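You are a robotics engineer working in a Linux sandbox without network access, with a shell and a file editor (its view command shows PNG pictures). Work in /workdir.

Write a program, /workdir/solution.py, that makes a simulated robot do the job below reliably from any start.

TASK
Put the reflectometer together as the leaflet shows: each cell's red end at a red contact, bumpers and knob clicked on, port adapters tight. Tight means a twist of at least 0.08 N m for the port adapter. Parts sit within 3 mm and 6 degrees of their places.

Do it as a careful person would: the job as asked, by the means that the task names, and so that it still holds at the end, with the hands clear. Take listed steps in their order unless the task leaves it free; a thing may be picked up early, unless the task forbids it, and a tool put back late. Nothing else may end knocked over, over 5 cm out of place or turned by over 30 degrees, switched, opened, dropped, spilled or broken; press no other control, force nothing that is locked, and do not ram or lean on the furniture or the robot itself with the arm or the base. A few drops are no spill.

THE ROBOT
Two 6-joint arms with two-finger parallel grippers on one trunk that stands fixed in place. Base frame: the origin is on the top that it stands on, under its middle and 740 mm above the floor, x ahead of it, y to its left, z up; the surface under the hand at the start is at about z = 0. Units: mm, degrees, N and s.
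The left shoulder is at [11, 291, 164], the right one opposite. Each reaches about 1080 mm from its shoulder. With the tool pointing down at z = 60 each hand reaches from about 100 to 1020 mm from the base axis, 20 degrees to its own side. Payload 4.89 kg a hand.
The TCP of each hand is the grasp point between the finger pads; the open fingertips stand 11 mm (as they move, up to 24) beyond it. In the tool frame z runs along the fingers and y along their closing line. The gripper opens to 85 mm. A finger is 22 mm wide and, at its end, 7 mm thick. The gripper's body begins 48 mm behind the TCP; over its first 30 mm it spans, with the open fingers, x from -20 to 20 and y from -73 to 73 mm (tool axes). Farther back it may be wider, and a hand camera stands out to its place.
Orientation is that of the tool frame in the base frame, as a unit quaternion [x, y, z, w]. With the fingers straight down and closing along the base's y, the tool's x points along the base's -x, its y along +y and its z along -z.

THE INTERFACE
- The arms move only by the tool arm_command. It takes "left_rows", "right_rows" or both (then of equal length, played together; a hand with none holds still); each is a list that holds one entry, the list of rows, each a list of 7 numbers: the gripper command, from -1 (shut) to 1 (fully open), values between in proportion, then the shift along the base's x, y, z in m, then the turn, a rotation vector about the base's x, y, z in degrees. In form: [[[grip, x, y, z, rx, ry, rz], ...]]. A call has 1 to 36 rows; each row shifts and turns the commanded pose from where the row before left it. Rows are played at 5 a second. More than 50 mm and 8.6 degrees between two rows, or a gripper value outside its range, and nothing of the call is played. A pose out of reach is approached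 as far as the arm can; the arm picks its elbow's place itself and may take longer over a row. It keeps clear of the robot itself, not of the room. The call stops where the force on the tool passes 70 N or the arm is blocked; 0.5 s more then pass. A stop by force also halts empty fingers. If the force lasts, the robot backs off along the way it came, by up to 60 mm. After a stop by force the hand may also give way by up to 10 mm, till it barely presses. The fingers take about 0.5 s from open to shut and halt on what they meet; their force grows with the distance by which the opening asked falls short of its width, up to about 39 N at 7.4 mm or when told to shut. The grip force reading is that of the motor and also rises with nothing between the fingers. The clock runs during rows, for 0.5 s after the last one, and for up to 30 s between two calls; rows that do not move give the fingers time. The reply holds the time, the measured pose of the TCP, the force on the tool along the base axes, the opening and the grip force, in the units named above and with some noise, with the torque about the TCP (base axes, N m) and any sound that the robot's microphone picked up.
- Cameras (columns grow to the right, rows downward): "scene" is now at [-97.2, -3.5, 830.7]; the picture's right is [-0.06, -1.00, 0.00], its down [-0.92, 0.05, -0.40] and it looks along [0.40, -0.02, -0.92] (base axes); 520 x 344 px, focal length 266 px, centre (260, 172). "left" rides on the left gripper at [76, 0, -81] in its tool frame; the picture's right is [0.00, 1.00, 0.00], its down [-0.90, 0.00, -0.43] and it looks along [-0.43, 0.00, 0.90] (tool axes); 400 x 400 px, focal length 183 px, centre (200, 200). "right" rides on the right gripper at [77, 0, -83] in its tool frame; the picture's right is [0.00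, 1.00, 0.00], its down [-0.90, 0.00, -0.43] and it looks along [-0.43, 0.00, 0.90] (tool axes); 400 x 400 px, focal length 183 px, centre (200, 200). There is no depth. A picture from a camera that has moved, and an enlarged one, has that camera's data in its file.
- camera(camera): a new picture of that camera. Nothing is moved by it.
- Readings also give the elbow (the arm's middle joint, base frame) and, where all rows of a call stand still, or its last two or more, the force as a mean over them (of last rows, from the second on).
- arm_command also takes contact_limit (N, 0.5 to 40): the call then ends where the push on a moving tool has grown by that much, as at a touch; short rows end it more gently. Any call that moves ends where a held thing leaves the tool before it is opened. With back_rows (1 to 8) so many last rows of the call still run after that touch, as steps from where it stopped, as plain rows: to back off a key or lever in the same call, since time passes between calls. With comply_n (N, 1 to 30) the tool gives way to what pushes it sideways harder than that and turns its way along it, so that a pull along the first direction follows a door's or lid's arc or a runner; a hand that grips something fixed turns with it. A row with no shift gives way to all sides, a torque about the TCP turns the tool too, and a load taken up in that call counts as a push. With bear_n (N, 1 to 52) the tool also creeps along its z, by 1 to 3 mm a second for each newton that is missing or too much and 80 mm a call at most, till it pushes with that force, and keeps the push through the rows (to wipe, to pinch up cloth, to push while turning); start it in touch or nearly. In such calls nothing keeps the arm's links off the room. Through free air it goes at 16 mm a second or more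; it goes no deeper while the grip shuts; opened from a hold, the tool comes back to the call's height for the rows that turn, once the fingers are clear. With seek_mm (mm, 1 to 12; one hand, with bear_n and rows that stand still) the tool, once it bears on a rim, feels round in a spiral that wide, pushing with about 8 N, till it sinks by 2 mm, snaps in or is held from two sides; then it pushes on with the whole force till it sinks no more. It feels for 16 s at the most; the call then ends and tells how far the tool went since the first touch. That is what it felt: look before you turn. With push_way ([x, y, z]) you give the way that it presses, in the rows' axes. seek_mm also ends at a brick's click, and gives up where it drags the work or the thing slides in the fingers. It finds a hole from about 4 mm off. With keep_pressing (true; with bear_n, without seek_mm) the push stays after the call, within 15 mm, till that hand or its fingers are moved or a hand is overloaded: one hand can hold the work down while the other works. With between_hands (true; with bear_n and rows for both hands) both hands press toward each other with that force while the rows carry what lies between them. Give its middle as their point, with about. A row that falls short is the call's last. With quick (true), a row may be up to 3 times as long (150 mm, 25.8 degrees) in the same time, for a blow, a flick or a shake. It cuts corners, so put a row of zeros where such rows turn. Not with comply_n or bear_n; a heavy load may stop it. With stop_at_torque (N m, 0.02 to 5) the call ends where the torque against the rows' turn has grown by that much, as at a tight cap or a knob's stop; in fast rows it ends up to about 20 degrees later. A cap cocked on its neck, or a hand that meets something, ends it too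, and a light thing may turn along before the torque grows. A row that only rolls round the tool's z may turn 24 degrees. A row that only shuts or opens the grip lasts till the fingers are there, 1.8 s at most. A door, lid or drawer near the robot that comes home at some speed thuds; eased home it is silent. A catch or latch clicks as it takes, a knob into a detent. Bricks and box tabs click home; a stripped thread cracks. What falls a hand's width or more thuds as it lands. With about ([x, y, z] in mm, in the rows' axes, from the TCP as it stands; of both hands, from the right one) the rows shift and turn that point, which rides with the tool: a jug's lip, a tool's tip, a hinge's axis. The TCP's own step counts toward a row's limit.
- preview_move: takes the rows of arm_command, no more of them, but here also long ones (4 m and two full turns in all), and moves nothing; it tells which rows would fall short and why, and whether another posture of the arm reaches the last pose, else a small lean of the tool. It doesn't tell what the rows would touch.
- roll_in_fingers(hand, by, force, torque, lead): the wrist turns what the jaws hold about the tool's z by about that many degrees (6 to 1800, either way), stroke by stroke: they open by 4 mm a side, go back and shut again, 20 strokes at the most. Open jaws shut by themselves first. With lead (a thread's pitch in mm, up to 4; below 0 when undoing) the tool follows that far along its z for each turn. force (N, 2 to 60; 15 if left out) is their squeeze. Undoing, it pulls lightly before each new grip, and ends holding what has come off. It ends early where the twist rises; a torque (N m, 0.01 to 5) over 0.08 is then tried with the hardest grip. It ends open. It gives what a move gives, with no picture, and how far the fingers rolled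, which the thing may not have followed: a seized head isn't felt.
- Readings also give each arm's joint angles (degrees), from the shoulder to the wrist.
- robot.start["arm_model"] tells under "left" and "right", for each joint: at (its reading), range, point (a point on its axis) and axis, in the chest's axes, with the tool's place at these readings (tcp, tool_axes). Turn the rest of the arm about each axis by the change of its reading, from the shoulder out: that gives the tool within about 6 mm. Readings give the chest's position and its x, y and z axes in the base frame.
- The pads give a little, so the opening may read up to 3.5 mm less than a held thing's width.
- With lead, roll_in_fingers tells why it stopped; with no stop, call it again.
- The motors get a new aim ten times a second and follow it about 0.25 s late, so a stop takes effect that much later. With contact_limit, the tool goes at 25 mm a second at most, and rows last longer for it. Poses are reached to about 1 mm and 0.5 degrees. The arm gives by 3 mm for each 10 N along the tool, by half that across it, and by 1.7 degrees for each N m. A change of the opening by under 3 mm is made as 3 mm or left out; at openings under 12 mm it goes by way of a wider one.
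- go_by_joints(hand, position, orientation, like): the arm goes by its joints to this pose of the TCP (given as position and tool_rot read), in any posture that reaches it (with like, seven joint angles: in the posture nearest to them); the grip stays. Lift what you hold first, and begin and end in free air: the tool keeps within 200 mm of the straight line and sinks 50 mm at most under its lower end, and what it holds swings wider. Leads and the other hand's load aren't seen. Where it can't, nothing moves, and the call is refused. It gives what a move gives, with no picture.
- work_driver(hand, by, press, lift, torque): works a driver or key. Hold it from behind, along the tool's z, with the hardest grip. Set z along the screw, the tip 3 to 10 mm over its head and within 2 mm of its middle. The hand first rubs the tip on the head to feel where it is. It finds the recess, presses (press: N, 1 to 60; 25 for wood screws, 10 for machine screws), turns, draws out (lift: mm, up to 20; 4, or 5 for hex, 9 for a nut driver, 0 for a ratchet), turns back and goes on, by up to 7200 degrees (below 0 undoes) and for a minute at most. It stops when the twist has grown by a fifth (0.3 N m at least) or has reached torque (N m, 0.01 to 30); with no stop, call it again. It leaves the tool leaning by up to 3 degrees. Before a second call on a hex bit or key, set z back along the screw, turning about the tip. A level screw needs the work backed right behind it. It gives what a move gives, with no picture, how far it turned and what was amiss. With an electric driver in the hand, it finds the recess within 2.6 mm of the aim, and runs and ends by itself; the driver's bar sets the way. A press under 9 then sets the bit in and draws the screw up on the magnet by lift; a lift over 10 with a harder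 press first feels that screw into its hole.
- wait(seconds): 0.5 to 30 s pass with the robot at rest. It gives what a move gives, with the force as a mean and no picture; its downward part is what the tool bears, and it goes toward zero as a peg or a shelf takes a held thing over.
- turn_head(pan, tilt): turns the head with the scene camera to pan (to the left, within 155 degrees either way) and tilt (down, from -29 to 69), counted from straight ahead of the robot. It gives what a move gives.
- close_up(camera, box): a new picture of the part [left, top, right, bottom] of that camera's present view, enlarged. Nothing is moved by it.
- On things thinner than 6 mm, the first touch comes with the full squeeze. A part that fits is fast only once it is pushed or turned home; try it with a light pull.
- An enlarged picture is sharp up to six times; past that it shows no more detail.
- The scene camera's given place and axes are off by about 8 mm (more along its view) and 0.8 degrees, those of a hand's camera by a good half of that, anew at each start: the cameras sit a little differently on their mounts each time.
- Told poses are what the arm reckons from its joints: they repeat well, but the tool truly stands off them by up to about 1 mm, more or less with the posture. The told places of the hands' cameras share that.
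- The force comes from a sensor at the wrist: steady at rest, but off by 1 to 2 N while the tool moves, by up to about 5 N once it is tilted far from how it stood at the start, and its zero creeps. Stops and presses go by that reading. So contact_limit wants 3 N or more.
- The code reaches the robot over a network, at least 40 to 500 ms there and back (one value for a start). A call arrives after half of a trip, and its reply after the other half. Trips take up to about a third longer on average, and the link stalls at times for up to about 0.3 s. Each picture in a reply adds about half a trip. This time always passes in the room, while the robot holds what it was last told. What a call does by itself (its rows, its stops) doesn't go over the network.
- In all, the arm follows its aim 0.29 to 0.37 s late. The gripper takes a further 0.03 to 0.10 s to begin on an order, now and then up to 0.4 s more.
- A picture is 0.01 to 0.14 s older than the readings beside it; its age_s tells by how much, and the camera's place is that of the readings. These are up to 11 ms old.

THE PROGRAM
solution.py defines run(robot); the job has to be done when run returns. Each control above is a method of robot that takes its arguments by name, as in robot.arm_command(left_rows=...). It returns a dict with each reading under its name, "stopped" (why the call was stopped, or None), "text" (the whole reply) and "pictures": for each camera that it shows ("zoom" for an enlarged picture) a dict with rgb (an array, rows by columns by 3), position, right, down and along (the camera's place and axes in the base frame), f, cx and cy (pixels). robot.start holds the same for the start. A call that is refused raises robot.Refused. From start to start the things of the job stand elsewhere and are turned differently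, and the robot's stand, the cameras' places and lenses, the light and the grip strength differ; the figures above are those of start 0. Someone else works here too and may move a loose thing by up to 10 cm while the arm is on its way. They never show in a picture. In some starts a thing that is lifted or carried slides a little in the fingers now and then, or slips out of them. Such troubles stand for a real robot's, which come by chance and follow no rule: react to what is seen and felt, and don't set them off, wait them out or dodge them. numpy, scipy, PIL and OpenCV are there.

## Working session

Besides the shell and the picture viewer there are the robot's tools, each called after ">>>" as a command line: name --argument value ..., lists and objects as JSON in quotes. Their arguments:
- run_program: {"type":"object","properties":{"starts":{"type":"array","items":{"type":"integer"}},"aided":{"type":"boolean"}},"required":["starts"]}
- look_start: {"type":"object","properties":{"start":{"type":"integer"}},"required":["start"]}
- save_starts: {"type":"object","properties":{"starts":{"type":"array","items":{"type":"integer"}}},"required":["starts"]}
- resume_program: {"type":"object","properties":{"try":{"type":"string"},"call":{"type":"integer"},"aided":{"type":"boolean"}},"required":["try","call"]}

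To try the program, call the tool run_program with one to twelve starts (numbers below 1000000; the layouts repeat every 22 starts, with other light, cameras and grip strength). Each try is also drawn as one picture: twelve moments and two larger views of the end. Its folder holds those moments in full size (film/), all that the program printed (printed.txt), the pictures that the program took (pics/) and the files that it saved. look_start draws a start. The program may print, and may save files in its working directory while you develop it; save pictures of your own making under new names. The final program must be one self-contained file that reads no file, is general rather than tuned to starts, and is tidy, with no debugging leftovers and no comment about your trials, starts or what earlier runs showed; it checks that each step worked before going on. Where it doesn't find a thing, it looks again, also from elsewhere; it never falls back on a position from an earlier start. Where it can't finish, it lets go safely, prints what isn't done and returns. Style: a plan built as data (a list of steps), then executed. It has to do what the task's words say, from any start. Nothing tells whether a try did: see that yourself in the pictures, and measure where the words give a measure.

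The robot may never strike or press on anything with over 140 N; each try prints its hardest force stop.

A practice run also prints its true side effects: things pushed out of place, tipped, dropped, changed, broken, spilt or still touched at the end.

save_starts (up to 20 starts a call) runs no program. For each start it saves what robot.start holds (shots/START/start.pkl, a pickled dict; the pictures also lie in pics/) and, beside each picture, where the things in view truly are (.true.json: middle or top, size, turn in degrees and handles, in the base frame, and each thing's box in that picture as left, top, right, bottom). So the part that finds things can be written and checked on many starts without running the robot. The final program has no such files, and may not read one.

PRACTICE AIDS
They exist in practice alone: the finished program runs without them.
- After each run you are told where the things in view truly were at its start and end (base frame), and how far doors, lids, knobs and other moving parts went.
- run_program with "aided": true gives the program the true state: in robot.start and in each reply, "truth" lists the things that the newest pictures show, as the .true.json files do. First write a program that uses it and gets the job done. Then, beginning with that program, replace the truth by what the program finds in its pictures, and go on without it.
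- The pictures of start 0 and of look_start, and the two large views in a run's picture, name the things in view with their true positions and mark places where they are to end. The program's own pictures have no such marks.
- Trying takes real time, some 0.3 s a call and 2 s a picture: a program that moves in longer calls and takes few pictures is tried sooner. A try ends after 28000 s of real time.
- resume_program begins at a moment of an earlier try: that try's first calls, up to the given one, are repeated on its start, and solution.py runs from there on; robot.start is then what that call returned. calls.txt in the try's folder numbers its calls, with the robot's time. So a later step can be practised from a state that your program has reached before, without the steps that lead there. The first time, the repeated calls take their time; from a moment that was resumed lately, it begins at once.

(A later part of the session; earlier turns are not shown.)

```bash
cd /workdir && cat src/40_survey* src/50_arm*
```

```text
# --------------------------------------------------------------------------- finding things

WORK_AREA = np.array([[-70, -680], [730, 680]])
BEFORE_LEAFLET = np.array([[-560, -545], [150, 545]])
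HUES = {"red": (-18, 9, 0.5), "orange": (9, 31, 0.5), "yellow": (31, 68, 0.28), "green": (90, 165, 0.25),
        "teal": (172, 208, 0.38), "blue": (212, 250, 0.5)}


@dataclass(eq=False)
class Thing:
    kind: Kind
    pose: np.ndarray
    seen_close: bool = False
    tries: int = 0

    @property
    def body(self):
        return self.kind.solids, self.pose

    @property
    def cloud(self):
        return carry(self.pose, self.kind.cloud)

    @property
    def askew(self):
        return self.kind.righted or tilt_of(self.pose) > 4

    def count_in(self, things):
        """How many of the things are this part at this place."""
        return sum(other.kind.part is self.kind.part and norm((other.pose - self.pose)[:2, 3]) < 15 for other in things)

    def level(self, eye):
        """Takes a thing that was seen to lie nearly level, or nearly on the bench, to do just that."""
        middle = UP * self.kind.size[2] / 2
        if tilt_of(self.pose) < (1.5 if self.kind.large else 4):
            self.pose = at(*carry(self.pose, middle) - middle, yaw_of(self.pose))
            if self.pose[2, 3] < 2.5:
                sight = eye - self.pose[:3, 3]
                self.pose = shifted(self.pose, -sight * self.pose[2, 3] / sight[2])


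def white_balance(view):
    """The gains that give the bench its nominal colour in a view that shows much of it."""
    grid = np.stack(np.meshgrid(*np.linspace([0, 0], view.size - 1, 70).T), -1).reshape(-1, 2)
    ground = view.on_plane(grid, 0)
    colours = sample(view.rgb, grid[None, (abs(ground[:, 0] - 280) < 220) & (abs(ground[:, 1]) < 450)])[0] + 1
    colours = colours[np.ptp(colours, axis=1) < 0.35 * colours.max(1)]
    low, high = np.percentile(colours[:, 1], [55, 80])
    return np.array(PAINT["table"]) / np.median(colours[(colours[:, 1] >= low) & (colours[:, 1] <= high)], axis=0)


class Chart:
    """A view redrawn as from straight above, a pixel to the mm, and the coloured patches in it."""

    def __init__(self, view, area, z=12.0):
        self.view, self.corner, self.z, self.known = view, np.array(area[0], int), z, {}
        x, y = np.meshgrid(*(np.arange(int(a), int(b)) for a, b in zip(*area)))
        self.points = np.stack([x, y, np.full(x.shape, z)], -1)
        pixels = view.project(self.points)
        self.valid = view.inside(pixels)
        self.rgb = cv2.GaussianBlur(sample(view.rgb, pixels), (0, 0), 0.7)
        self.hue, self.saturation, self.value = cv2.split(cv2.cvtColor(self.rgb, cv2.COLOR_RGB2HSV))

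    def masks(self, tint):
        if tint in HUES:
            low, high, least = HUES[tint]
            return [((self.hue - low) % 360 < high - low) & (self.saturation > least) & (self.value > 45)]
        grey = self.saturation < 0.3
        if tint == "warm":
            return [grey & (cv2.blur(self.rgb[..., 0] - self.rgb[..., 2], (5, 5)) > -0.025 * self.value)]
        if tint == "bright":
            return [grey & (self.value > level) for level in (165, 195)]
        ground = cv2.medianBlur(np.clip(self.value / 1.5, 0, 255).astype(np.uint8), 61) * 1.5 + 1
        ratio = self.value / ground
        return [grey & (ratio > 1.3), (ratio > 1.15) | (ratio < 0.7), grey & ((ratio > 1.08) | (ratio < 0.8))]

    def patches_in(self, mask, trim):
        """The middle, yaw, length and width of each patch of a mask, without what is thinner than trim."""
        mask = cv2.morphologyEx((mask & self.valid).astype(np.uint8), cv2.MORPH_CLOSE, np.ones((3, 3)))
        mask = cv2.morphologyEx(mask, cv2.MORPH_OPEN, np.ones((trim, trim)))
        for contour in cv2.findContours(mask, cv2.RETR_LIST, cv2.CHAIN_APPROX_SIMPLE)[0]:
            middle, sides, yaw = cv2.minAreaRect(contour)
            if min(sides) >= 5 and cv2.contourArea(contour, True) <= 0:
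                yield np.r_[self.corner + middle, self.z], yaw + 90 * (sides[1] > sides[0]), max(sides), min(sides)

    def patches(self, tint):
        if tint not in self.known:
            self.known[tint] = [each for mask in self.masks(tint) for trim in (1, 5)
                                for each in self.patches_in(mask, trim)]
        return self.known[tint]

    def strangeness(self, things):
        """How far each pixel differs from what the known things would show there, and whether one is near."""
        view, points = self.view, self.points[::2, ::2]
        rays = unit(points - view.eye).reshape(-1, 3)
        _, colour, owner, _, _ = cast([thing.body for thing in things] + view.robot, view.eye, rays)
        change = features(self.rgb[::2, ::2]).reshape(-1, 3) - features(colour)
        for index in np.unique(owner):
            change[owner == index, 0] -= np.clip(np.median(change[owner == index, 0]), -0.6, 0.15)
            change[owner == index] *= index < 0 or index < len(things) and things[index].kind is not LEAFLET
        shaded = cv2.dilate(np.uint8(owner >= 0).reshape(points.shape[:2]), np.ones((15, 15)))
        change[(shaded.ravel() > 0) & (change[:, 0] < 0), 0] *= 0.4
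        strange = norm(change, axis=1).reshape(shaded.shape)
        return [cv2.resize(image, self.valid.shape[::-1]) for image in (strange, shaded)]

    def strangers(self, part, things):
        """The middles of the patches that could be a part and that no known thing accounts for, the likeliest first."""
        def value(image, point):
            return sample(image, [[point[:2] - self.corner]])[0, 0]

        strange, shaded = self.strangeness(things)
        tinted = np.any([self.masks(tint)[0] if tint in HUES else self.saturation < 0.42
                         for tint in part.tint.split()], axis=0)
        found, strength = [], np.minimum(cv2.blur(strange, (9, 9)), 0.6)
        for level in (0.13, 0.25, 0.4):
            for middle, _, long, wide in self.patches_in(tinted & (strange > level), 6):
                mismatch = abs(math.log(long * wide / part.size[0] / part.size[1]))
                if mismatch < 2 and long < 2.4 * part.radius + 25:
                    found.append((middle, value(strength, middle) - mismatch / 8))
        for middle, _, long, wide in self.patches_in(norm(sharp_lines(features(self.rgb)), axis=2) > 0.5, 1):
            if ("pale" in part.tint and value(self.saturation, middle) < 0.3 and not value(shaded, middle)
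                    and part.size.min() < wide and 0.9 * part.size.max() < long < norm(part.size) + 12):
                found.append((middle, 0.5))
        return [self.view.resting_on([thing.body for thing in things], middle) for middle, _ in likeliest(found)]

    def guesses(self, kind):
        """Rough poses of what might be things of a kind, each with how far off (mm, degrees) it may be."""
        guesses = []
        for middle, yaw, long, wide in itertools.chain(*map(self.patches, kind.tint.split())):
            if (0.6 * kind.size[0] < long < 1.15 * kind.size[0] + 22 and 0.4 * kind.size[1] < wide < kind.size[1] + 26
                    and all(norm(middle[:2] - pose[:2, 3]) > 5 for pose, _, _ in guesses)):
                swing = kind.period and (90 if long < 1.35 * wide else min(600 / kind.radius, 25))
                guesses += [(at(*middle[:2], 0, yaw + turn), 10 + kind.radius / 8, swing)
                            for turn in (0, 180)[:1 + (kind.period == 360)]]
        return guesses


def confirm(view, kind, pose, others, loose_height=False):
    """Fits a resting thing to a view from a pose close by; gives its pose and how well it is borne out."""
    tilt = 6 if kind is BOARD else 3 * (kind is CELL and loose_height)
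    freedom = kind.freedom((20, 20, 10 * loose_height), (tilt, tilt, 20))
    if kind.large:
        pose = fit([view.shrunk(2)], kind.solids, pose, others, freedom, 6).pose
    result = fit([view], kind.solids, pose, others, freedom)
    seen = min(1.0, 2.5 * result.edges / max(len(Outline(view.unbounded(), kind.solids, result.pose, ()).points), 1))
    return result.pose, seen * result.support * min(1.0, likeness(view, kind.solids, result.pose, others) / 0.7)


def find_leaflet(view):
    """The leaflet on its easel, known by the pattern of dark pictures on its paper."""
    face = np.array(list(itertools.product(range(6, 330, 12), range(-198, 200, 12), [3])))
    ink = np.all(abs(face[:, None, :2] - LEAFLET_PICTURES) < (24, 42), axis=2).any(1) | (face[:, 0] > 303)
    small, found = view.shrunk(8), []
    for x, yaw in itertools.product(range(300, 700, 8), range(-12, 13, 3)):
        places = np.array([(x, y, 0) for y in range(-400, 400, 8)])
        pixels = small.project(carry(at(yaw=yaw) @ LEAFLET_SLOPE, face) + places[:, None])
        seen = sample(small.traits[..., 0], pixels)
        match = unit(seen - seen.mean(1, keepdims=True)) @ unit(ink.mean() - ink)
        found.append((at(*places[match.argmax()], yaw), match.max()))
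    pose, match = likeliest(found)[0]
    note("leaflet", pose, match)  #DEV
    edges = fit([view.badly_lit(pose[:3, 3], 0.4)], LEAFLET.solids, pose, (), (6, 6, 0, 0, 0, 2), 14)
    return edges.pose if match > 0.45 else None


def find_shell(chart, kind, last_seen=None):
    """The back shell with what has been fitted to it, from two posts diagonally apart or near where it last was."""
    posts = []
    for middle, _, long, _ in chart.patches("orange"):
        if 12 < long < 60 and all(norm(middle - other) > 8 for other in posts):
            posts.append(middle)
    view, slant, found = chart.view, math.degrees(math.atan2(*POSTS[0][::-1])), []
    for a, b in itertools.combinations((view.on_plane(view.project(post), 22) for post in posts), 2):
        if abs(norm(b - a) / norm(POSTS[0]) - 2) < 0.15:
            for turn in (slant, -slant, 180 + slant, 180 - slant):
                pose = at(*(a + b)[:2] / 2, 0, math.degrees(math.atan2(*(b - a)[1::-1])) + turn)
                found.append(sweep(view.shrunk(2), kind.solids, pose, (), 12, 3))
    for x, y in itertools.product(steps_within(80, 80), repeat=2) if last_seen else ():
        found.append(sweep(view.shrunk(2), kind.solids, shifted(last_seen.pose, (x, y, 0)), (), 58, 6))
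    found = [confirm(view, kind, sweep(view, kind.solids, pose, (), 6, 2, 25)[0], (), True)
             for pose, _ in likeliest(found)[:4]]
    note("shell", *[each[1] for each in found])  #DEV
    return likeliest([(None, 0.5), *found])[0][0]


def find_loose(chart, kind, things):
    """The things of a kind that a chart shows besides the known things, the likeliest first."""
    view, others, trials = chart.view, [thing.body for thing in things], []
    for pose, reach, swing in chart.guesses(kind):
        ray = unit(pose[:3, 3] + UP * chart.z - view.eye)
        owner = cast(others + view.robot, view.eye, ray[None])[2][0]
        under = things[owner].kind if 0 <= owner < len(things) else None
        if owner < 0 or under in (TRAY, STAND) and kind.tint in HUES or kind.radius > 60 and under in LOOSE:
            floor = 14 if kind is BOARD else 5 * (under in (TRAY, STAND))
            trials.append(sweep(view, kind.solids, shifted(pose, ray * floor / ray[2]), others, reach, swing))
    trials = [confirm(view, kind, pose, others, kind.large)
              for pose, share in likeliest(trials)[:2 * kind.count + 4] if share > 0.15]
    found = []
    for pose, merit in likeliest(trials):
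        note("  candidate", kind.name, pose[:3, 3], yaw_of(pose), merit)  #DEV
        if merit > 0.5 and all(norm((thing.pose - pose)[:2, 3]) > 0.8 * kind.size[1] for thing in found):
            found.append(Thing(kind, pose))
    return found


def find_slid(view, solids, pads, others, twist):
    """Fits a part that may have slid and pivoted between the pads; a small pivot is the likelier."""
    slides = np.array(list(itertools.product(steps_within(8, 0.6), [0], steps_within(8, 0.6)))) @ pads[:3, :3].T
    coarse, pitches = view.shrunk(2), sorted(steps_within(20, 2), key=abs)
    starts = [scan(coarse, solids, [pads @ frame(spin([0, pitch, 0]))], slides, others) for pitch in pitches]
    fits = [fit([view], solids, start, others, (2, 1, 2, 0.5, 3, twist))
            for start, _ in starts[:1] + likeliest(starts[1:])[:3]]
    return max(fits, key=lambda each: each.support - norm(spin_of(inv(pads) @ each.pose)) / 120)


def right_way_up(view, thing):
    """A thing's kind, or the kind that it is when turned over, by the print on a box's top or the bore in a foot."""
    part, (long, _, high) = thing.kind.part, thing.kind.size
    if part.twin is None or thing.kind not in (part, part.twin):
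        return thing.kind
    grid = np.stack(np.meshgrid(steps_within(0.27 * long, 0.4), steps_within(5.6, 0.4), high), -1)[:, :, 0]
    level = sample(view.traits, view.project(carry(thing.pose, grid)))[..., 0]
    darkness = np.percentile(cv2.morphologyEx(level, cv2.MORPH_BLACKHAT, np.ones((25, 25))), 93)
    note("mark", thing.kind.name, darkness)  #DEV
    return part if (darkness > 0.08) == bool(part.period) else part.twin


def rough_poses(views, kind, point):
    """Poses near a point in which a thing, flat or leaning, matches two views roughly, each with its freedom."""
    part, top, coarse = kind.part, views[0], [view.shrunk(2) for view in views]
    free, on_bench = kind.freedom((8, 8, 8), (10, 10, 10)), kind.freedom((8, 8, 0.2), (0.5, 0.5, 10))
    limit, stride = (32, 15) if part.large else (45, 20) if part.lies[1:] else (64, 15)
    tilts = {tuple(kind.turns * (*tilt, 0)) for tilt in itertools.product(steps_within(limit, stride), repeat=2)
             if norm(tilt) <= limit}
    seeds, turn = [], min(kind.period, part.period or 360)
    for tilt, z in itertools.product(sorted(tilts), (0, 28)):
        pose = at(*point[:2], z - carry(kind.tilted(tilt), kind.cloud)[:, 2].min()) @ kind.tilted(tilt)
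        seeds += [sweep(top, kind.solids, frame(at(yaw=yaw) @ pose, pose[:3, 3]), (), 18 + part.radius / 2, turn and 45)
                  for yaw in range(0, turn or 1, 90)]
    seeds = [(seed, share * min(likeness(top, kind.solids, seed, ()), 0.6)) for seed, share in likeliest(seeds)]
    seeds = [seed for seed, _ in likeliest(seeds)]
    raised = likeliest(fit(coarse, kind.solids, frame(seed, top.on_plane(top.project(seed[:3, 3]), z)), (), free, 5)
                       for seed in seeds[:10] for z in range(0, 60, 10))
    flat = [(seed, on_bench) for seed in seeds if seed[2, 3] < 1 and tilt_of(seed) < 1]
    return [(rough.pose, free) for rough in raised[:5]] + flat[:4]


def find_fallen(views, part, point, others):
    """The ways in which a part may lie at a point, anyhow and on anything, each with how well two views bear it out."""
    top, fine, trials = views[0], [view.badly_lit(point) for view in views], []
    fine = [view.shrunk(float(view.scale(point)) / 2) for view in fine]
    muted = [view.muted(others) for view in fine]
    for kind in part.lies:
        for start, freedom in rough_poses(muted, kind, point):
< truncated lines 255-256 >
...for each in starts)[0].pose
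            if carry(pose, kind.cloud)[:, 2].min() > -5:
                support = np.mean([fit([view], kind.solids, pose, (), kind.freedom((0.5,) * 3, (1,) * 3), 1.2).support
                                   for view in fine])
                clear = len(Outline(fine[0], kind.solids, shifted(pose, UP * 2), others).points)
                clear /= max(len(Outline(fine[0].unbounded(), kind.solids, pose, ()).points), 1)
                alike, new = (measure(top, kind.solids, pose, others) for measure in (likeness, novelty))
                merit = support * np.minimum([alike / 0.7, clear / 0.6, 0.5 + new], 1).prod()
                merit += 0.15 * new + 0.05 * (freedom[2] < 1)
                note("  fallen?", part.lies.index(kind), pose, support, clear, merit, new, "flat" * (freedom[2] < 1))  #DEV
                trials.append((Thing(kind, pose, True), merit - tilt_of(pose) / 400))
    return likeliest(trials)
# --------------------------------------------------------------------------- the arms

UPPER_ARM, FOREARM, SIDESTEP, WRIST_LINK, TOOL_LENGTH = 425, 392, 134, 100, 242
DOWN = frame(np.diag([-1.0, 1.0, -1.0]))
HEAD_POST = np.array([[0, 0, 0, 55], *([5 - z / 9, 0, z, 27] for z in range(40, 600, 25))], float)


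class Setback(Exception):
    """Something did not go as planned, and the step has to be taken up again."""


class Lost(Setback):
    """A part has left the fingers or the place where it lay; it was last known to be near a point."""

    def __init__(self, message, point):
        super().__init__(message)
        self.point = point


def tip_reach(opening):
    """How far the fingertips stand beyond the TCP."""
    return math.sqrt(57 ** 2 - (opening / 2 - 6) ** 2) - 33


@functools.lru_cache(maxsize=64)
def hand_boxes(opening):
    """The hand in its tool frame: pads, fingers, knuckles and links on both sides, then body, camera and wrist."""
    half, tip = opening / 2, tip_reach(opening)
    side = np.array([[(-11, half, tip - 37), (11, half + 7.3, tip)],
                     [(-8, half + 7, tip - 12), (8, half + 10.3, tip - 4)],
                     [(-8, half + 7, tip - 37), (8, half + 13.3, tip - 12)],
                     [(-19, half + 1, tip - 62), (19, half + 28, tip - 36)],
                     [(-19, 0, -90), (19, max(61, half + 31), -48)]])
    middle = [[(-38, -43, -142), (38, 43, -70)], [(38, -24, -125), (98, 24, -84)], [(-45, -45, -300), (45, 45, -140)]]
    return np.concatenate([side, np.sort(side * [1, -1, 1], axis=1), middle])


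def lowest_of_hand(tool, opening):
    return (hand_boxes(opening) * tool[2, :3]).min(1).sum(1).min() + tool[2, 3]


def hand_solids(opening):
    return [box(*(low + high)[:2] / 2, *(high - low)[:2] + 1, low[2], high[2] + 0.8, "finger")
            for low, high in hand_boxes(opening + 1)[:-3]]


def between(start, end, share):
    return frame(spin(share * spin_of(end @ inv(start))) @ start[:3, :3], start[:3, 3] + share * (end - start)[:3, 3])


class Arm:
    """One arm with its gripper and camera, what it was last told and what it holds."""

    def __init__(self, rig, name):
        self.rig, self.name, self.side = rig, name, 1 if name == "right" else -1
        self.shoulder = np.add(rig.state["arm_model"][name]["point"][0], rig.state["chest position"])
        self.aim, self.grip, self.barred = self.pose, 1.0, []
        self.mount, self.gain, self.calibrated = np.eye(4), None, False
        self.held, self.hold, self.width = None, None, 0.0
        picture = rig.state["pictures"].get(name) or rig.call("camera", camera=name)["pictures"][name]
        self.lens = View(picture, self.mount)
        self.camera = inv(self.pose) @ self.lens.told
        self.rest = self.pose_at([-160 * self.side, 430, 300, 0, 0, 0])
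        self.resting_limbs = self.limbs(self.rest)

    @property
    def pose(self):
        return frame(Rotation.from_quat(self.reading("tool_rot")).as_matrix(), self.reading("position"))

    @property
    def load(self):
        return Thing(self.held, self.pose @ self.hold, True)

    def reading(self, what):
        return self.rig.state[f"{self.name}_{what}"]

    def posture(self, tool):
        """A tool pose as the arm's heading, its reach, the height, the wrist's roll and the tool's slant."""
        x, y, _ = tool[:3, 3] - TOOL_LENGTH * tool[:3, 2] - self.shoulder
        reach = math.sqrt(max(x * x + y * y - SIDESTEP ** 2, 0))
        heading = wrap(math.degrees(math.atan2(y, x) - self.side * math.atan2(SIDESTEP, reach)))
        axes = at(yaw=-heading)[:3, :3] @ tool[:3, :3]
        link = unit(np.array([-axes[2, 2], 0, axes[0, 2]]))
        roll = math.degrees(math.atan2(-link @ axes[:, 1], -link @ axes[:, 0]))
        return np.array([heading, reach, tool[2, 3], roll, *axes[:2, 2]])

    def pose_at(self, posture):
        heading, reach, height, roll, x, y = posture
        along = np.array([x, y, -math.sqrt(1 - x * x - y * y)])
        back = unit(np.array([along[2], 0, -along[0]]))
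        tool = frame(np.column_stack([back, np.cross(along, back), along]),
                     (reach + TOOL_LENGTH * x, self.side * SIDESTEP + TOOL_LENGTH * y, height))
        return at(*self.shoulder[:2], 0, heading) @ tool @ at(yaw=-roll)

    def limbs(self, tool):
        """Balls (x, y, z, radius) that fill the arm from its foot to its wrist, or None if out of reach."""
        heading, reach, _, roll, x, _ = self.posture(tool)
        link, level = unit(np.array([-tool[2, 2], x])), self.shoulder[2]
        out, up = np.array([reach, tool[2, 3] - TOOL_LENGTH * tool[2, 2] - level]) - WRIST_LINK * link
        span = math.hypot(out, up)
        if not 157 < span < 805 or reach < 60 or abs(roll) > 171 or tool[2, 2] > -0.45:
            return None
        angle = math.atan2(up, out) + math.acos((span ** 2 + UPPER_ARM ** 2 - FOREARM ** 2) / (2 * span * UPPER_ARM))
        ahead, above = UPPER_ARM * math.cos(angle), level + UPPER_ARM * math.sin(angle)
        joints = np.array([[0, 0, 0, 76], [0, 0, 70, 60], [0, 0, level, 60], [0, 138, level, 62],
                           [ahead, 138, above, 58], [ahead, 7, above, 55],
                           [out, 7, level + up, 42], [out, SIDESTEP, level + up, 50]], float)
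        balls = np.vstack([np.linspace(a, b, int(norm(b - a) / 35) + 2) for a, b in zip(joints, joints[1:])])
        return np.c_[carry(at(*self.shoulder[:2], 0, heading), balls[:, :3] * [1, self.side, 1]), balls[:, 3]]

    def swing(self, start, end):
        """The way between two poses that turns the arm about its foot, as a function of the share gone."""
        a, b = self.posture(start), self.posture(end)
        return lambda share: self.pose_at(a + share * (b - a))

    def rows(self, poses, start):
        return [[self.grip, *((b - a)[:3, 3] / 1000).tolist(), *spin_of(b @ inv(a)).tolist()]
                for a, b in zip([start, *poses], poses)]

    def play(self, poses, **options):
        """Leads the tool through poses, one to a row; tells whether it got to the last."""
        for first in range(0, len(poses), 36):
            rows = self.rows(poses[first:first + 36], self.aim)
            stopped = self.rig.call("arm_command", **{self.name + "_rows": [rows]}, **options)["stopped"]
            self.aim = poses[first + len(rows) - 1]
            if stopped or norm((self.aim - self.pose)[:3, 3]) > 25:
                self.aim, stopped = self.pose, stopped or "it fell behind"
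            if self.held and ("left the tool" in (stopped or "") or self.reading("opening") < 0.4 * self.width):
                kind, self.held = self.held, None
                raise Lost(f"the {kind.name} slipped out of the fingers", self.pose[:3, 3])
            if stopped:
                return False
        return True

    def path(self, start, end, pace, first=5):
        """Poses, one to a row, that gather speed and slow down again between two poses."""
        near = norm((end - start)[:3, 3]) < 100 and norm(spin_of(end @ inv(start))) < 10
        way = functools.partial(between, start, end) if near else self.swing(start, end)
        rows = np.array(self.rows([way(i / 12) for i in range(1, 13)], start))
        length = 12.6 * max(1000 * norm(rows[:, 1:4], axis=1).max(), 5.5 * norm(rows[:, 4:], axis=1).max())
        for count in itertools.count(1):
            speed = np.minimum(12 * np.minimum(np.arange(count), np.arange(count)[::-1]) + first, pace)
            if speed.sum() >= length:
                return [way(share) for share in np.cumsum(speed) / speed.sum()]

    def go(self, *goals, pace=45.0):
        """Moves through free air by way of the goals, and notes where that way turns out to be barred."""
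        for _ in range(3):
            poses = [pose for ends in zip([self.aim, *goals], goals) for pose in self.path(*ends, pace)]
            if not self.play(poses + poses[-1:]):
                reached = np.argmin([apart(pose, self.pose) for pose in poses])
                self.barred += [pose for pose in poses[reached + 1:] if apart(pose, self.pose) > 25][:1]
                break
            miss = inv(self.aim) @ self.pose
            if norm(miss[:3, 3]) < 2.5 and norm(spin_of(miss)) < 1.5:
                self.aim = between(self.aim, self.pose, 0.2)
                return
            self.aim, goals = self.pose, goals[-1:]
        raise Setback(f"the {self.name} arm did not get where it was sent")

    def creep(self, goal, pace, limit):
        """Moves straight toward a pose until the push on the tool grows by limit; tells whether it got there."""
        count = max(1, math.ceil(norm((goal - self.aim)[:3, 3]) / pace))
        poses = [between(self.aim, goal, (i + 1) / count) for i in range(count)]
        if self.play(poses, contact_limit=limit) and norm((goal - self.pose)[:3, 3]) < 4:
            return True
        self.aim = self.pose
        return False

    def yielding(self, tool, **arguments):
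        """Makes a call in which the arm goes its own way, and reckons where that has left its aim."""
        reply = self.rig.call(tool, **arguments)
        self.aim = shifted(self.pose, -0.35 * UP * max(0, self.reading("wrist_force")[2]))
        return reply

    def bear(self, force, rows=3, **options):
        """Presses straight down."""
        return self.yielding("arm_command", **{self.name + "_rows": [self.rows([self.aim] * rows, self.aim)]},
                             bear_n=force, push_way=[0, 0, -1], **options)

    def can_go(self, *goals):
        """Asks the robot whether it could pass through the goals without meeting itself."""
        poses = []
        for start, end in zip([self.aim, *goals], goals):
            change = abs(self.posture(end) - self.posture(start))
            count = 1 + int(max(change[0] / 22, change[3] / 70))
            poses += [self.swing(start, end)((i + 1) / count) for i in range(count)]
        try:
            return "fall short" not in self.rig.robot.preview_move(
                **{self.name + "_rows": [self.rows(poses[:36], self.aim)]})["text"]
        except self.rig.robot.Refused:
            return True

    def set_opening(self, opening):
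        """Sets the opening that the fingers take during the next move."""
        self.grip = float(np.clip(opening / 42.5 - 1, -1, 1))

    def jaws(self, opening):
        self.set_opening(opening)
        self.play([self.aim])
        return self.reading("opening")

    def look(self, points=None, margin=0.0):
        """A picture from the hand's camera, enlarged to the points and a margin (mm) round them."""
        if points is None:
            picture = self.rig.call("camera", camera=self.name)["pictures"][self.name]
        else:
            lens = self.lens
            lens.told = self.pose @ self.camera
            lens.set_mount(self.mount)
            pixels, spare = lens.project(points), margin * lens.scale(points)[:, None]
            low, high = np.maximum((pixels - spare).min(0), 0), np.minimum((pixels + spare).max(0), lens.size)
            side = int(np.clip(max(high - low), lens.size[0] / 6 + 1, lens.size[0] * 0.8))
            left, top = (int(v) for v in np.clip((low + high - side) / 2, 0, lens.size - side))
            picture = self.rig.call("close_up", camera=self.name,
                                    box=[left, top, left + side, top + side])["pictures"]["zoom"]
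        if self.gain is None:
            self.gain = white_balance(View(picture, self.mount))
        view = View(picture, self.mount, self.gain)
        view.robot = [(hand_solids(self.reading("opening")), self.pose)]
        record(self, picture, view)  #DEV
        return view


class Rig:
    """The robot with its latest readings, its two arms and the camera on its head."""

    def __init__(self, robot):
        self.robot, self.state = robot, dict(robot.start)
        self.arms = [Arm(self, "right"), Arm(self, "left")]
        self.mount = np.eye(4)

    def call(self, tool, **arguments):
        try:
            reply = getattr(self.robot, tool)(**arguments)
        except self.robot.Refused as refusal:
            raise Setback(f"{tool} was refused: {refusal}") from refusal
        self.state.update(reply)
        return reply

    def other(self, arm):
        return self.arms[arm is self.arms[0]]

    def overview(self, zoom=4):
        """The bench as the head sees it, pieced together from enlarged pictures."""
        whole = self.call("camera", camera="scene")["pictures"]["scene"]
        plain, rgb = View(whole, self.mount), cv2.resize(np.float32(whole["rgb"]), None, fx=zoom, fy=zoom)
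        tile = plain.size // zoom
        far, near = plain.project([[640, 0, 0], [-40, 0, 0]])[:, 1]
        for top in np.linspace(far, near - tile[1], math.ceil((near - far) / tile[1] - 0.15)):
            middle = plain.on_plane([plain.centre[0], top + tile[1] / 2], 0)[0]
            first, last = plain.project([[middle, 620, 0], [middle, -620, 0]])[:, 0]
            count = math.ceil((last - first) / tile[0])
            for left in np.linspace(first, last - tile[0], count):
                x, y = (int(v) for v in np.clip([left, top], 0, plain.size - tile))
                part = self.call("close_up", camera="scene",
                                 box=[x, y, x + int(tile[0]), y + int(tile[1])])["pictures"]["zoom"]
                exposure = plain.rgb[y:y + tile[1], x:x + tile[0]].mean() / np.mean(part["rgb"])
                k = zoom * whole["f"] / part["f"]
                warp = [[k, 0, zoom * whole["cx"] - 0.5 - k * (part["cx"] - 0.5)],
                        [0, k, zoom * whole["cy"] - 0.5 - k * (part["cy"] - 0.5)]]
                cv2.warpAffine(np.float32(part["rgb"] * exposure), np.array(warp), rgb.shape[1::-1], rgb,
                               borderMode=cv2.BORDER_TRANSPARENT)
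        picture = dict(whole, rgb=rgb, **{key: zoom * whole[key] for key in ("f", "cx", "cy")})
        record(None, picture, None)  #DEV
        return View(picture, self.mount, white_balance(plain))
```

```bash
cd /workdir && cat src/55_planner*
```

```text
# --------------------------------------------------------------------------- what is where

class Bench:
    """What is known to lie where: the leaflet, the loose things and the work with the parts fitted to it."""

    def __init__(self, arms):
        self.arms, self.leaflet, self.work, self.loose = arms, None, None, []
        self.fitted = [Thing(BACK, np.eye(4))]

    @property
    def things(self):
        return [thing for thing in (self.leaflet, self.work, *self.loose) if thing]

    @property
    def ceiling(self):
        """A height that clears everything but the leaflet."""
        return max([44] + [thing.cloud[:, 2].max() for thing in self.things if thing is not self.leaflet]) + 14

    def bodies(self, but=None):
        return [thing.body for thing in self.things if thing is not but]

    def obstacles(self, but=None, above=-np.inf):
        points = np.vstack([np.empty((0, 3))] + [thing.cloud for thing in self.things if thing is not but])
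        return points[points[:, 2] > above]

    def near(self, pose, kind, but=None):
        """The points of things that a hand working at a part in this pose could meet."""
        points = self.obstacles(but, pose[2, 3] - 25)
        return points[norm(points[:, :2] - pose[:2, 3], axis=1) < kind.radius + 50 + 2 * points[:, 2]]

    def is_under(self, point):
        """Whether a point is over the bench's top, and not where the robot stands on it."""
        feet = np.array([(0, 0), *(arm.shoulder[:2] for arm in self.arms)])
        return abs(point[1] - self.leaflet.pose[1, 3]) < BEFORE_LEAFLET[1, 1] and norm(feet - point[:2], axis=1).min() > 72

    def could_lie(self, thing):
        """Whether a thing that seems to have been seen is neither in the air nor in another."""
        kind, points = thing.kind, self.obstacles(self.leaflet)
        return (min(thing.cloud[:, 2].min(), gap(kind.bounds, thing.pose, points)) < 7
                and gap(kind.bounds * [0.6, 0.6, 1], thing.pose, points) > -4 - 20 * kind.large)

    def missing(self, part):
        kinds = [thing.kind for thing in self.fitted + self.loose] + [arm.held for arm in self.arms if arm.held]
        return part.count - sum(kind.part is part for kind in kinds)

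    def seat_of(self, step):
        return self.work.pose @ next(part.pose for part in self.fitted if part.kind is step.base) @ step.seat

    def seats_of(self, step):
        """A step's seat in each of the turns that leave its part looking the same."""
        return [self.seat_of(step) @ at(yaw=yaw) for yaw in range(0, 360, step.kind.period or 15)]

    def misfit(self, step, pose):
        """How far a pose is from a step's seat: sideways (mm), upward (mm) and in angle (degrees)."""
        off = inv(self.seat_of(step)) @ pose
        turn = abs(wrap(yaw_of(off), step.kind.period)) if step.kind.period else 0
        return norm(off[:2, 3]), off[2, 3], max(turn, tilt_of(off))

    def is_at_seat(self, step, thing):
        aside, up, angle = self.misfit(step, thing.pose)
        return thing.kind is step.kind and aside < 5 and up < step.rest + 2.5 and angle < 4

    def fit(self, step, thing):
        """Makes a loose thing that sits in a step's seat a part of the work."""
        seat = self.seat_of(step)
        if thing.kind.large:
            off = inv(seat) @ thing.pose
            seat = seat @ at(*np.clip(off[:2, 3], -1.2, 1.2), 0, np.clip(yaw_of(off), -0.7, 0.7))
        self.loose.remove(thing)
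        self.fitted.append(Thing(thing.kind, inv(self.work.pose) @ seat))
        self.work.kind = Kind("work", [solid.moved(part.pose) for part in self.fitted for solid in part.kind.solids],
                              "orange", 360)


# --------------------------------------------------------------------------- planning moves

# A way to take a thing: at what cost, by which arm and grip, the tool's pose in the thing's frame, the kind
# that is then carried and its pose in the tool, and whether it can go straight to its seat.
Pick = namedtuple("Pick", "cost arm grip grasp kind hold direct")
FOOT_ROOM = 112


def grasp_pose(kind, grip, turn, lean=0, low=False):
    """The tool's pose in a part's frame. A leaning tool leans away from its camera, the pads upright."""
    sine = math.sin(math.radians(lean))
    offset, floor = min(6.0, 15 * sine), max(1.8, grip.z / 2) if low and not kind.large else grip.z
    tips = at(grip.x, grip.y, floor + (11 - offset) * sine, grip.yaw + turn)
    return tips @ frame(spin([0, lean, 0])) @ DOWN @ at(offset, 0, -tip_reach(grip.width))


def grasps(thing, grip, lean, direct):
    """The tool's poses in a thing's frame, each with the kind that is then carried and its pose in the tool.

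    The direct way with a tipped part is a leaning grasp that can be swung over to right it.
    """
    kind = thing.kind
    if kind.righted and direct:
        (righted, tipping), sine, cosine = kind.righted, math.sin(math.radians(lean)), math.cos(math.radians(lean))
        tips = at(yaw=grip.yaw) @ at(1 + 11 * cosine - righted.size[2] / 2, 0, 1.8 + 11 * sine)
        pose = tips @ frame(spin([0, lean, 0])) @ DOWN @ at(z=-tip_reach(grip.width), yaw=180 * (lean < 45))
        turns = range(0, 360, kind.period or 15) if lean > 30 and grip is kind.grips[0] else ()
        return [(at(yaw=turn) @ pose, righted, inv(pose) @ tipping) for turn in turns]
    if direct and lean > 35 * bool(kind.period):
        return []
    poses = [grasp_pose(kind, grip, turn, lean, not direct and tilt_of(thing.pose) < 4)
             for turn in range(0, 360, 180 if kind.period else 15)]
    return [(pose, kind, inv(pose)) for pose in poses]


def makeshift_grasps(thing):
    """Grips, each with the tool's pose in the thing's frame, that take a thing wherever it may stand out."""
    cloud, down = thing.kind.cloud, -thing.pose[2, :3]
    for closing, lean in itertools.product([*np.eye(3), *-np.eye(3)], steps_within(40, 20)):
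        across, side = cloud @ closing, unit(np.cross(closing, down))
        width, middle = np.ptp(across), (across.max() + across.min()) / 2
        if width < 66 and abs(closing @ down) < 0.8:
            axes = frame(np.column_stack([side, closing, np.cross(side, closing)]) @ spin([0, lean, 0]))
            x, _, z = carry(inv(axes), cloud[abs(across - middle) > width / 2 - 0.5]).T
            for shift, depth in itertools.product(steps_within(np.ptp(x) / 2, 7), (5, 10)):
                along = (x.max() + x.min()) / 2 + shift
                tips = axes @ at(along, middle, z[abs(x - along) < 6].min(initial=z.max()) + depth)
                cost = abs(shift) / 7 + (10 - depth) / 2 + 20 * (1 - axes[:3, 2] @ down) + 8 * (axes[2, 2] > -0.5)
                yield Grip(*tips[:3, 3], 0, width, cost, 6), tips @ at(z=-tip_reach(width))


def cheapest(options):
    """Of (cost, ...) options those that are possible, the cheapest first."""
    return sorted((option for option in options if option[0] < np.inf), key=lambda option: option[0])


class Planner:
    """Chooses poses and ways that keep a hand clear of things and of the robot, and travels those ways."""

    def __init__(self, rig, bench):
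        self.rig, self.bench, self.failures = rig, bench, []

    def forget_failures(self):
        self.failures = []
        for arm in self.rig.arms:
            arm.barred = []

    # ---- keeping clear

    def room(self, arm, tool):
        """How far the hand and its load are from the robot itself; far below 0 if the pose is out of reach."""
        limbs, other = arm.limbs(tool), self.rig.other(arm)
        if limbs is None:
            return -1000.0
        balls, leaflet = np.vstack([HEAD_POST, other.resting_limbs]), self.bench.leaflet
        gaps = [(norm(limbs[:, None, :3] - balls[:, :3], axis=2) - limbs[:, 3:] - balls[:, 3]).min()]
        gaps += [apart(tool, barred) - 20 for barred in arm.barred]
        if leaflet:
            gaps.append(gap(LEAFLET_FACE, leaflet.pose @ LEAFLET_SLOPE, limbs[:, :3], limbs[:, 3]) - 15)
        balls, wrist = np.vstack([balls, limbs[:-9]]), limbs[-9:]
        if wrist[-1, 2] < 175:
            gaps += [gap(thing.kind.bounds, thing.pose, wrist[:, :3], wrist[:, 3] + 25)
                     for thing in self.bench.things if thing is not leaflet] + [wrist[-1, 2] - 90]
        if arm.held:
            gaps.append(gap(arm.held.bounds, tool @ arm.hold, balls[:, :3], balls[:, 3]) + 15)
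        return min(*gaps, gap(hand_boxes(60), tool, balls[:, :3], balls[:, 3]))

    def strain(self, arm, tool, opening, points, slack=2.0):
        """The cost of working at a pose: 0 with room all round, infinite where the hand surely does not fit."""
        room = self.room(arm, tool) if lowest_of_hand(tool, opening) > 0 else 0
        clear = gap(hand_boxes(opening), tool, points) if room > 5 else -np.inf
        if clear < -slack:
            return np.inf
        failed = sum(arm is by and norm((tool - tried)[:3, 3]) < 25
                     and norm(spin_of(tool @ inv(tried)) * [3, 3, 1]) < 28 for by, tried in self.failures)
        stretch = max(0, norm(tool[:2, 3] - arm.shoulder[:2]) - 600)
        return max(0, 32 - room) / 2 + max(0, 10 - clear) ** 2 / 8 + 20 * (clear < 0) + 25 * failed + stretch / 20

    def effort(self, arm, tool):
        return abs(arm.posture(tool) - arm.posture(arm.aim)) @ [0.02, 0, 0, 0.006, 0, 0]

    def backed_off(self, tool):
        """The tool drawn back along its fingers until they are above everything."""
        return tool @ at(z=min(0, (self.bench.ceiling + 26 - tool[2, 3]) / tool[2, 2]))

    def hover(self, tool, kind, hold):
        """The tool raised until the part in it is above everything else."""
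        return shifted(tool, UP * max(0, self.bench.ceiling - carry(tool @ hold, kind.cloud)[:, 2].min()))

    def way_out(self, arm):
        """The poses that take a hand up from among things, its load first drawn away from the arms' feet."""
        if not arm.held:
            slanted = self.backed_off(arm.aim)
            rise = (slanted - arm.aim)[2, 3]
            best = max(slanted, shifted(arm.aim, UP * rise), key=lambda pose: self.is_free(arm, [arm.aim, pose]))
            return [best] if rise > 3 else []
        if self.hover(arm.aim, arm.held, arm.hold)[2, 3] < arm.aim[2, 3] + 5:
            return []
        poses = []
        for foot in (each.shoulder for each in self.rig.arms):
            spokes = (carry(arm.aim @ arm.hold, arm.held.cloud) - foot) * [1, 1, 0]
            spoke = spokes[norm(spokes, axis=1).argmin()]
            if norm(spoke) < FOOT_ROOM:
                poses = [shifted(arm.aim, UP * 10), shifted(arm.aim, UP * 12 + FOOT_ROOM * unit(spoke) - spoke)]
        last = [arm.aim, *poses][-1]
        straight = self.hover(last, arm.held, arm.hold)
        slanted = self.hover(self.backed_off(shifted(last, UP * 18)), arm.held, arm.hold)
        if min(self.clearance(arm, slanted), 10) > self.clearance(arm, straight) + 2:
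            return [*poses, shifted(last, UP * 18), slanted]
        return [*poses, straight]

    def clearance(self, arm, tool, points=None):
        """How far, up to 20 mm, the hand and its load are from everything high enough to be met on the way."""
        points = self.bench.obstacles(above=30) if points is None else points
        points = points[norm(points[:, :2] - tool[:2, 3], axis=1) < 240]
        load = gap(arm.held.bounds, tool @ arm.hold, points) + 6 if arm.held else np.inf
        short_of_easel = (self.bench.leaflet.pose - tool)[0, 3] + 140 if self.bench.leaflet else np.inf
        return min(self.room(arm, tool) - 5, load, gap(hand_boxes(60), tool, points), short_of_easel, 20)

    def is_free(self, arm, poses):
        """Whether a way through poses keeps its distance, or at least gains it from either end."""
        points, tools = self.bench.obstacles(above=30), poses[:1]
        for ends in zip(poses, poses[1:]):
            tools += arm.path(*ends, 40, 40)
        first, last = (self.clearance(arm, tool, points) for tool in (tools[0], tools[-1]))
        return all(self.clearance(arm, tools[i], points) >= min(first + i - 4, last + len(tools) - i - 5, 14)
                   for i in sorted(range(len(tools)), key=lambda index: index % 5))

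    def route(self, arm, start, goal):
        """The poses to pass on a short way between two poses that keeps clear of everything."""
        ends, options = np.array([arm.posture(start), arm.posture(goal)]), [(0, [])]
        for lift, reach, roll in itertools.product((0, 50, 120, 260), (None, 520, 440, 380, 320), ((0, 1), (0, 0), (1, 1))):
            vias = ends + [0, 0, lift, 0, 0, 0]
            vias[:, 1], vias[:, 2], vias[:, 3] = reach or vias[:, 1], np.minimum(vias[:, 2], 340), ends[roll, 3]
            legs = np.diff([ends[0], *vias, ends[1]], axis=0) * [8, 1, 1, 4, 0, 0]
            options.append((norm(legs, axis=1).sum(), [arm.pose_at(posture) for posture in vias]))
        for _, vias in cheapest(options):
            if self.is_free(arm, [start, *vias, goal]):
                return [*vias, goal]
        raise Setback(f"the {arm.name} arm has no free way")

    def way(self, arm, goal):
        first = self.way_out(arm)
        return [*first, *self.route(arm, [arm.aim, *first][-1], goal)]

    def travel(self, arm, goal):
        """Takes a hand from wherever it is to a pose in free air, the other arm out of its way."""
        self.park(self.rig.other(arm))
        if norm((arm.aim - goal)[:3, 3]) > 2 or norm(spin_of(goal @ inv(arm.aim))) > 1:
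            arm.go(*self.way(arm, goal))

    def park(self, arm):
        if norm((arm.aim - arm.rest)[:3, 3]) > 20:
            high = shifted(arm.aim, UP * max(0, 330 - arm.aim[2, 3]))
            arm.go(*(self.way(arm, arm.rest) if self.bench.leaflet else [high, *self.route(arm, high, arm.rest)]))

    def allows(self, arm, *poses):
        """Whether the robot agrees that an arm can go through poses; if not, the last is shunned from now on."""
        self.park(self.rig.other(arm))
        with contextlib.suppress(Setback):
            if arm.can_go(*self.way(arm, poses[0]), *poses[1:]):
                return True
        note("not allowed", arm.name, poses[-1])  #DEV
        self.failures.append((arm, poses[-1]))
        return False

    # ---- choosing poses

    def easiest(self, tools, opening, points):
        """The arm and the one of these tool poses with which work is easiest."""
        options = [(self.strain(arm, tool, opening, points) + self.strain(arm, self.backed_off(tool), opening, ())
                    + self.effort(arm, tool), arm, tool) for arm in self.rig.arms if not arm.held for tool in tools]
        for _, arm, tool in cheapest(options)[:12]:
            if self.allows(arm, self.backed_off(tool), tool):
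                return arm, tool
        raise Setback("neither hand can get there")

    def deliveries(self, arm, thing, hold, width, places):
        """The costs and poses of those places that an arm can bring a thing to, the best first."""
        kind, points, options = thing.kind, self.bench.near(places[0], thing.kind, thing), []
        for place in places:
            tool = place @ inv(hold)
            cost = self.strain(arm, tool, width + 4, points)
            if cost < np.inf:
                cost += self.strain(arm, self.hover(tool, kind, hold), width, ())
            options.append((cost + (self.effort(arm, tool) if arm.held else abs(arm.posture(tool)[3]) / 150), place))
        return cheapest(options)

    def access(self, arm, thing, grip, grasp, points):
        """The cost of getting an open hand to a grasp of a thing."""
        tool, opening, slack = thing.pose @ grasp, grip.width + grip.spare - 1, 2 if thing.seen_close else 8
        cost = self.strain(arm, tool, opening, points, slack)
        if cost < np.inf:
            cost += self.strain(arm, self.backed_off(tool), opening, points[points[:, 2] > 40], slack)
        return cost + self.effort(arm, tool)

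    def picks(self, thing, step, detour, leans=(0, 15, 25, 35, 45, 55)):
        """The ways to take a thing by its grips, the best first. The detour is the cost of setting it down on the way."""
        kind, picks = thing.kind, []
        seats, points = self.bench.seats_of(step), self.bench.near(thing.pose, kind, thing)
        for lean, direct in itertools.product(leans, (True, False)):
            toll = 0 if direct and kind.righted else lean / 3 + 10 * bool(lean) + (0 if direct else detour)
            if min([999, *(pick.cost for pick in picks)]) < toll:
                continue
            for arm, grip in itertools.product(self.rig.arms, kind.grips):
                onward, to_seat = None, direct and not kind.righted
                for grasp, carried, hold in grasps(thing, grip, lean, direct):
                    cost = self.access(arm, thing, grip, grasp, points) + toll + grip.cost
                    if cost < np.inf and (onward is None or kind.period):
                        onward = self.deliveries(arm, thing, hold, grip.width, seats) if to_seat else [(0,)]
                    if cost < np.inf and onward:
                        cost += max(0, onward[0][0] - 12) + onward[0][0] / 4
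                        picks.append(Pick(cost, arm, grip, grasp, carried, hold, to_seat))
        return cheapest(picks)

    def best_pick(self, thing, step, detour):
        """The best way to take a thing, if there is any; one that lies awkwardly may be taken anyhow."""
        picks, toll = self.picks(thing, step, detour)[:1], 28 - 10 * thing.tries
        awkward = not picks or picks[0].cost > toll and (thing.tries > 2 or tilt_of(thing.pose) > 4 or thing.pose[2, 3] > 9)
        if awkward and not thing.kind.large:
            points = self.bench.near(thing.pose, thing.kind, thing)
            picks += [Pick(self.access(arm, thing, grip, grasp, points) + toll + grip.cost, arm, grip, grasp,
                           thing.kind, inv(grasp), False)
                      for grip, grasp in makeshift_grasps(thing) for arm in self.rig.arms]
        return next(iter(cheapest(picks)), None)

    def lookout(self, arm, tool, thing):
        """A pose near a tool pose at a thing from which the camera sees that as nearly from above as it can."""
        looking = tool if (tool @ arm.camera)[2, 2] < -0.82 else at(*tool[:3, 3], yaw_of(tool)) @ DOWN
        lifted = shifted(self.backed_off(looking), UP * max(0, thing.kind.radius - 60))
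        across = (thing.pose - lifted @ arm.camera)[:3, 3] + lifted[:3, 0] * max(0, thing.kind.radius - 40) * 0.8
        for share in (0.9, 0.6, 0.3):
            pose = shifted(lifted, across * [share, share, 0])
            if self.room(arm, pose) > 32 and gap(hand_boxes(70), pose, self.bench.obstacles(above=40)) > 10:
                return pose
        return self.backed_off(tool)

    def beside(self, arm, seat):
        """A place next to a seat over which a large part can be held without hiding the work from the camera."""
        options = [(1000, seat)]
        for place in (seat @ at(x, y) for x, y in ((0, -130), (0, 130), (-150, 0), (150, 0))):
            tool = self.hover(place @ inv(arm.hold), arm.held, arm.hold)
            cost = tool[:3, 0] @ place[:3, 3] / 20 + self.strain(arm, tool, 30, ())
            options.append((cost - 10 * self.clearance(arm, tool), place))
        return cheapest(options)[0][1]

    def free_spots(self, arm, points):
        """The costs and middles of a few free patches of the bench near what an arm holds."""
        low, spots, chosen = points[points[:, 2] < 150, :2], [], []
        for spot in np.array(list(itertools.product(range(130, 470, 20), range(-400, 401, 20)))):
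            feet = min(norm(spot - each.shoulder[:2]) for each in self.rig.arms)
            if feet > 280 and norm(spot) > 190 and norm(spot - arm.shoulder[:2]) < 680:
                free = norm(low - spot, axis=1).min() - arm.held.size[1] / 2
                spots.append((max(0, 60 - free) + norm(arm.aim[:2, 3] - spot) / 40 + abs(spot[1]) / 60, spot))
        for cost, spot in cheapest(spots):
            if len(chosen) < 16 and all(norm(spot - other) > 30 for _, other in chosen):
                chosen.append((cost, spot))
        return chosen

    def clearing(self, arm, step):
        """The costs and poses of free places where an arm can set its load down to be taken again."""
        kind, held, grasp, points = arm.held, arm.load.pose, inv(arm.hold), self.bench.obstacles()[::3]
        lean = 180 - tilt_of(grasp)
        lying = frame(spin(unit(np.cross(UP, grasp[:3, 2])) * (lean - 48) * (lean > 60)))
        height = max(-carry(lying, kind.cloud)[:, 2].min(), 0.5 - lowest_of_hand(lying @ grasp, arm.width + 10))
        options, weighed = [], []
        for cost, spot in self.free_spots(arm, points):
            close, turns = points[norm(points[:, :2] - spot, axis=1) < 260], []
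            for place in (at(*spot, height, turn) @ lying for turn in range(-180, 180, 20)):
                free = min(gap(kind.bounds, place, close), 35)
                strain = self.strain(arm, place @ grasp, arm.width + 10, close) if free > 6 else np.inf
                if strain < np.inf:
                    strain += self.strain(arm, self.backed_off(place @ grasp), arm.width + 10, ())
                turns.append((cost / 2 + strain + norm(spin_of(place @ inv(held))) / 60 + (35 - free) / 2, place))
            options += cheapest(turns)[:13 if kind.righted else 4:3]
        for cost, place in cheapest(options):
            if all(cost < best for best, _ in weighed):
                onward = self.picks(Thing(kind, place, True), step, np.inf, (35, 55) if kind.righted else (0,))
                weighed.append((cost + (max(0, onward[0].cost - 8) if onward else 60), place))
        return cheapest(weighed)
```

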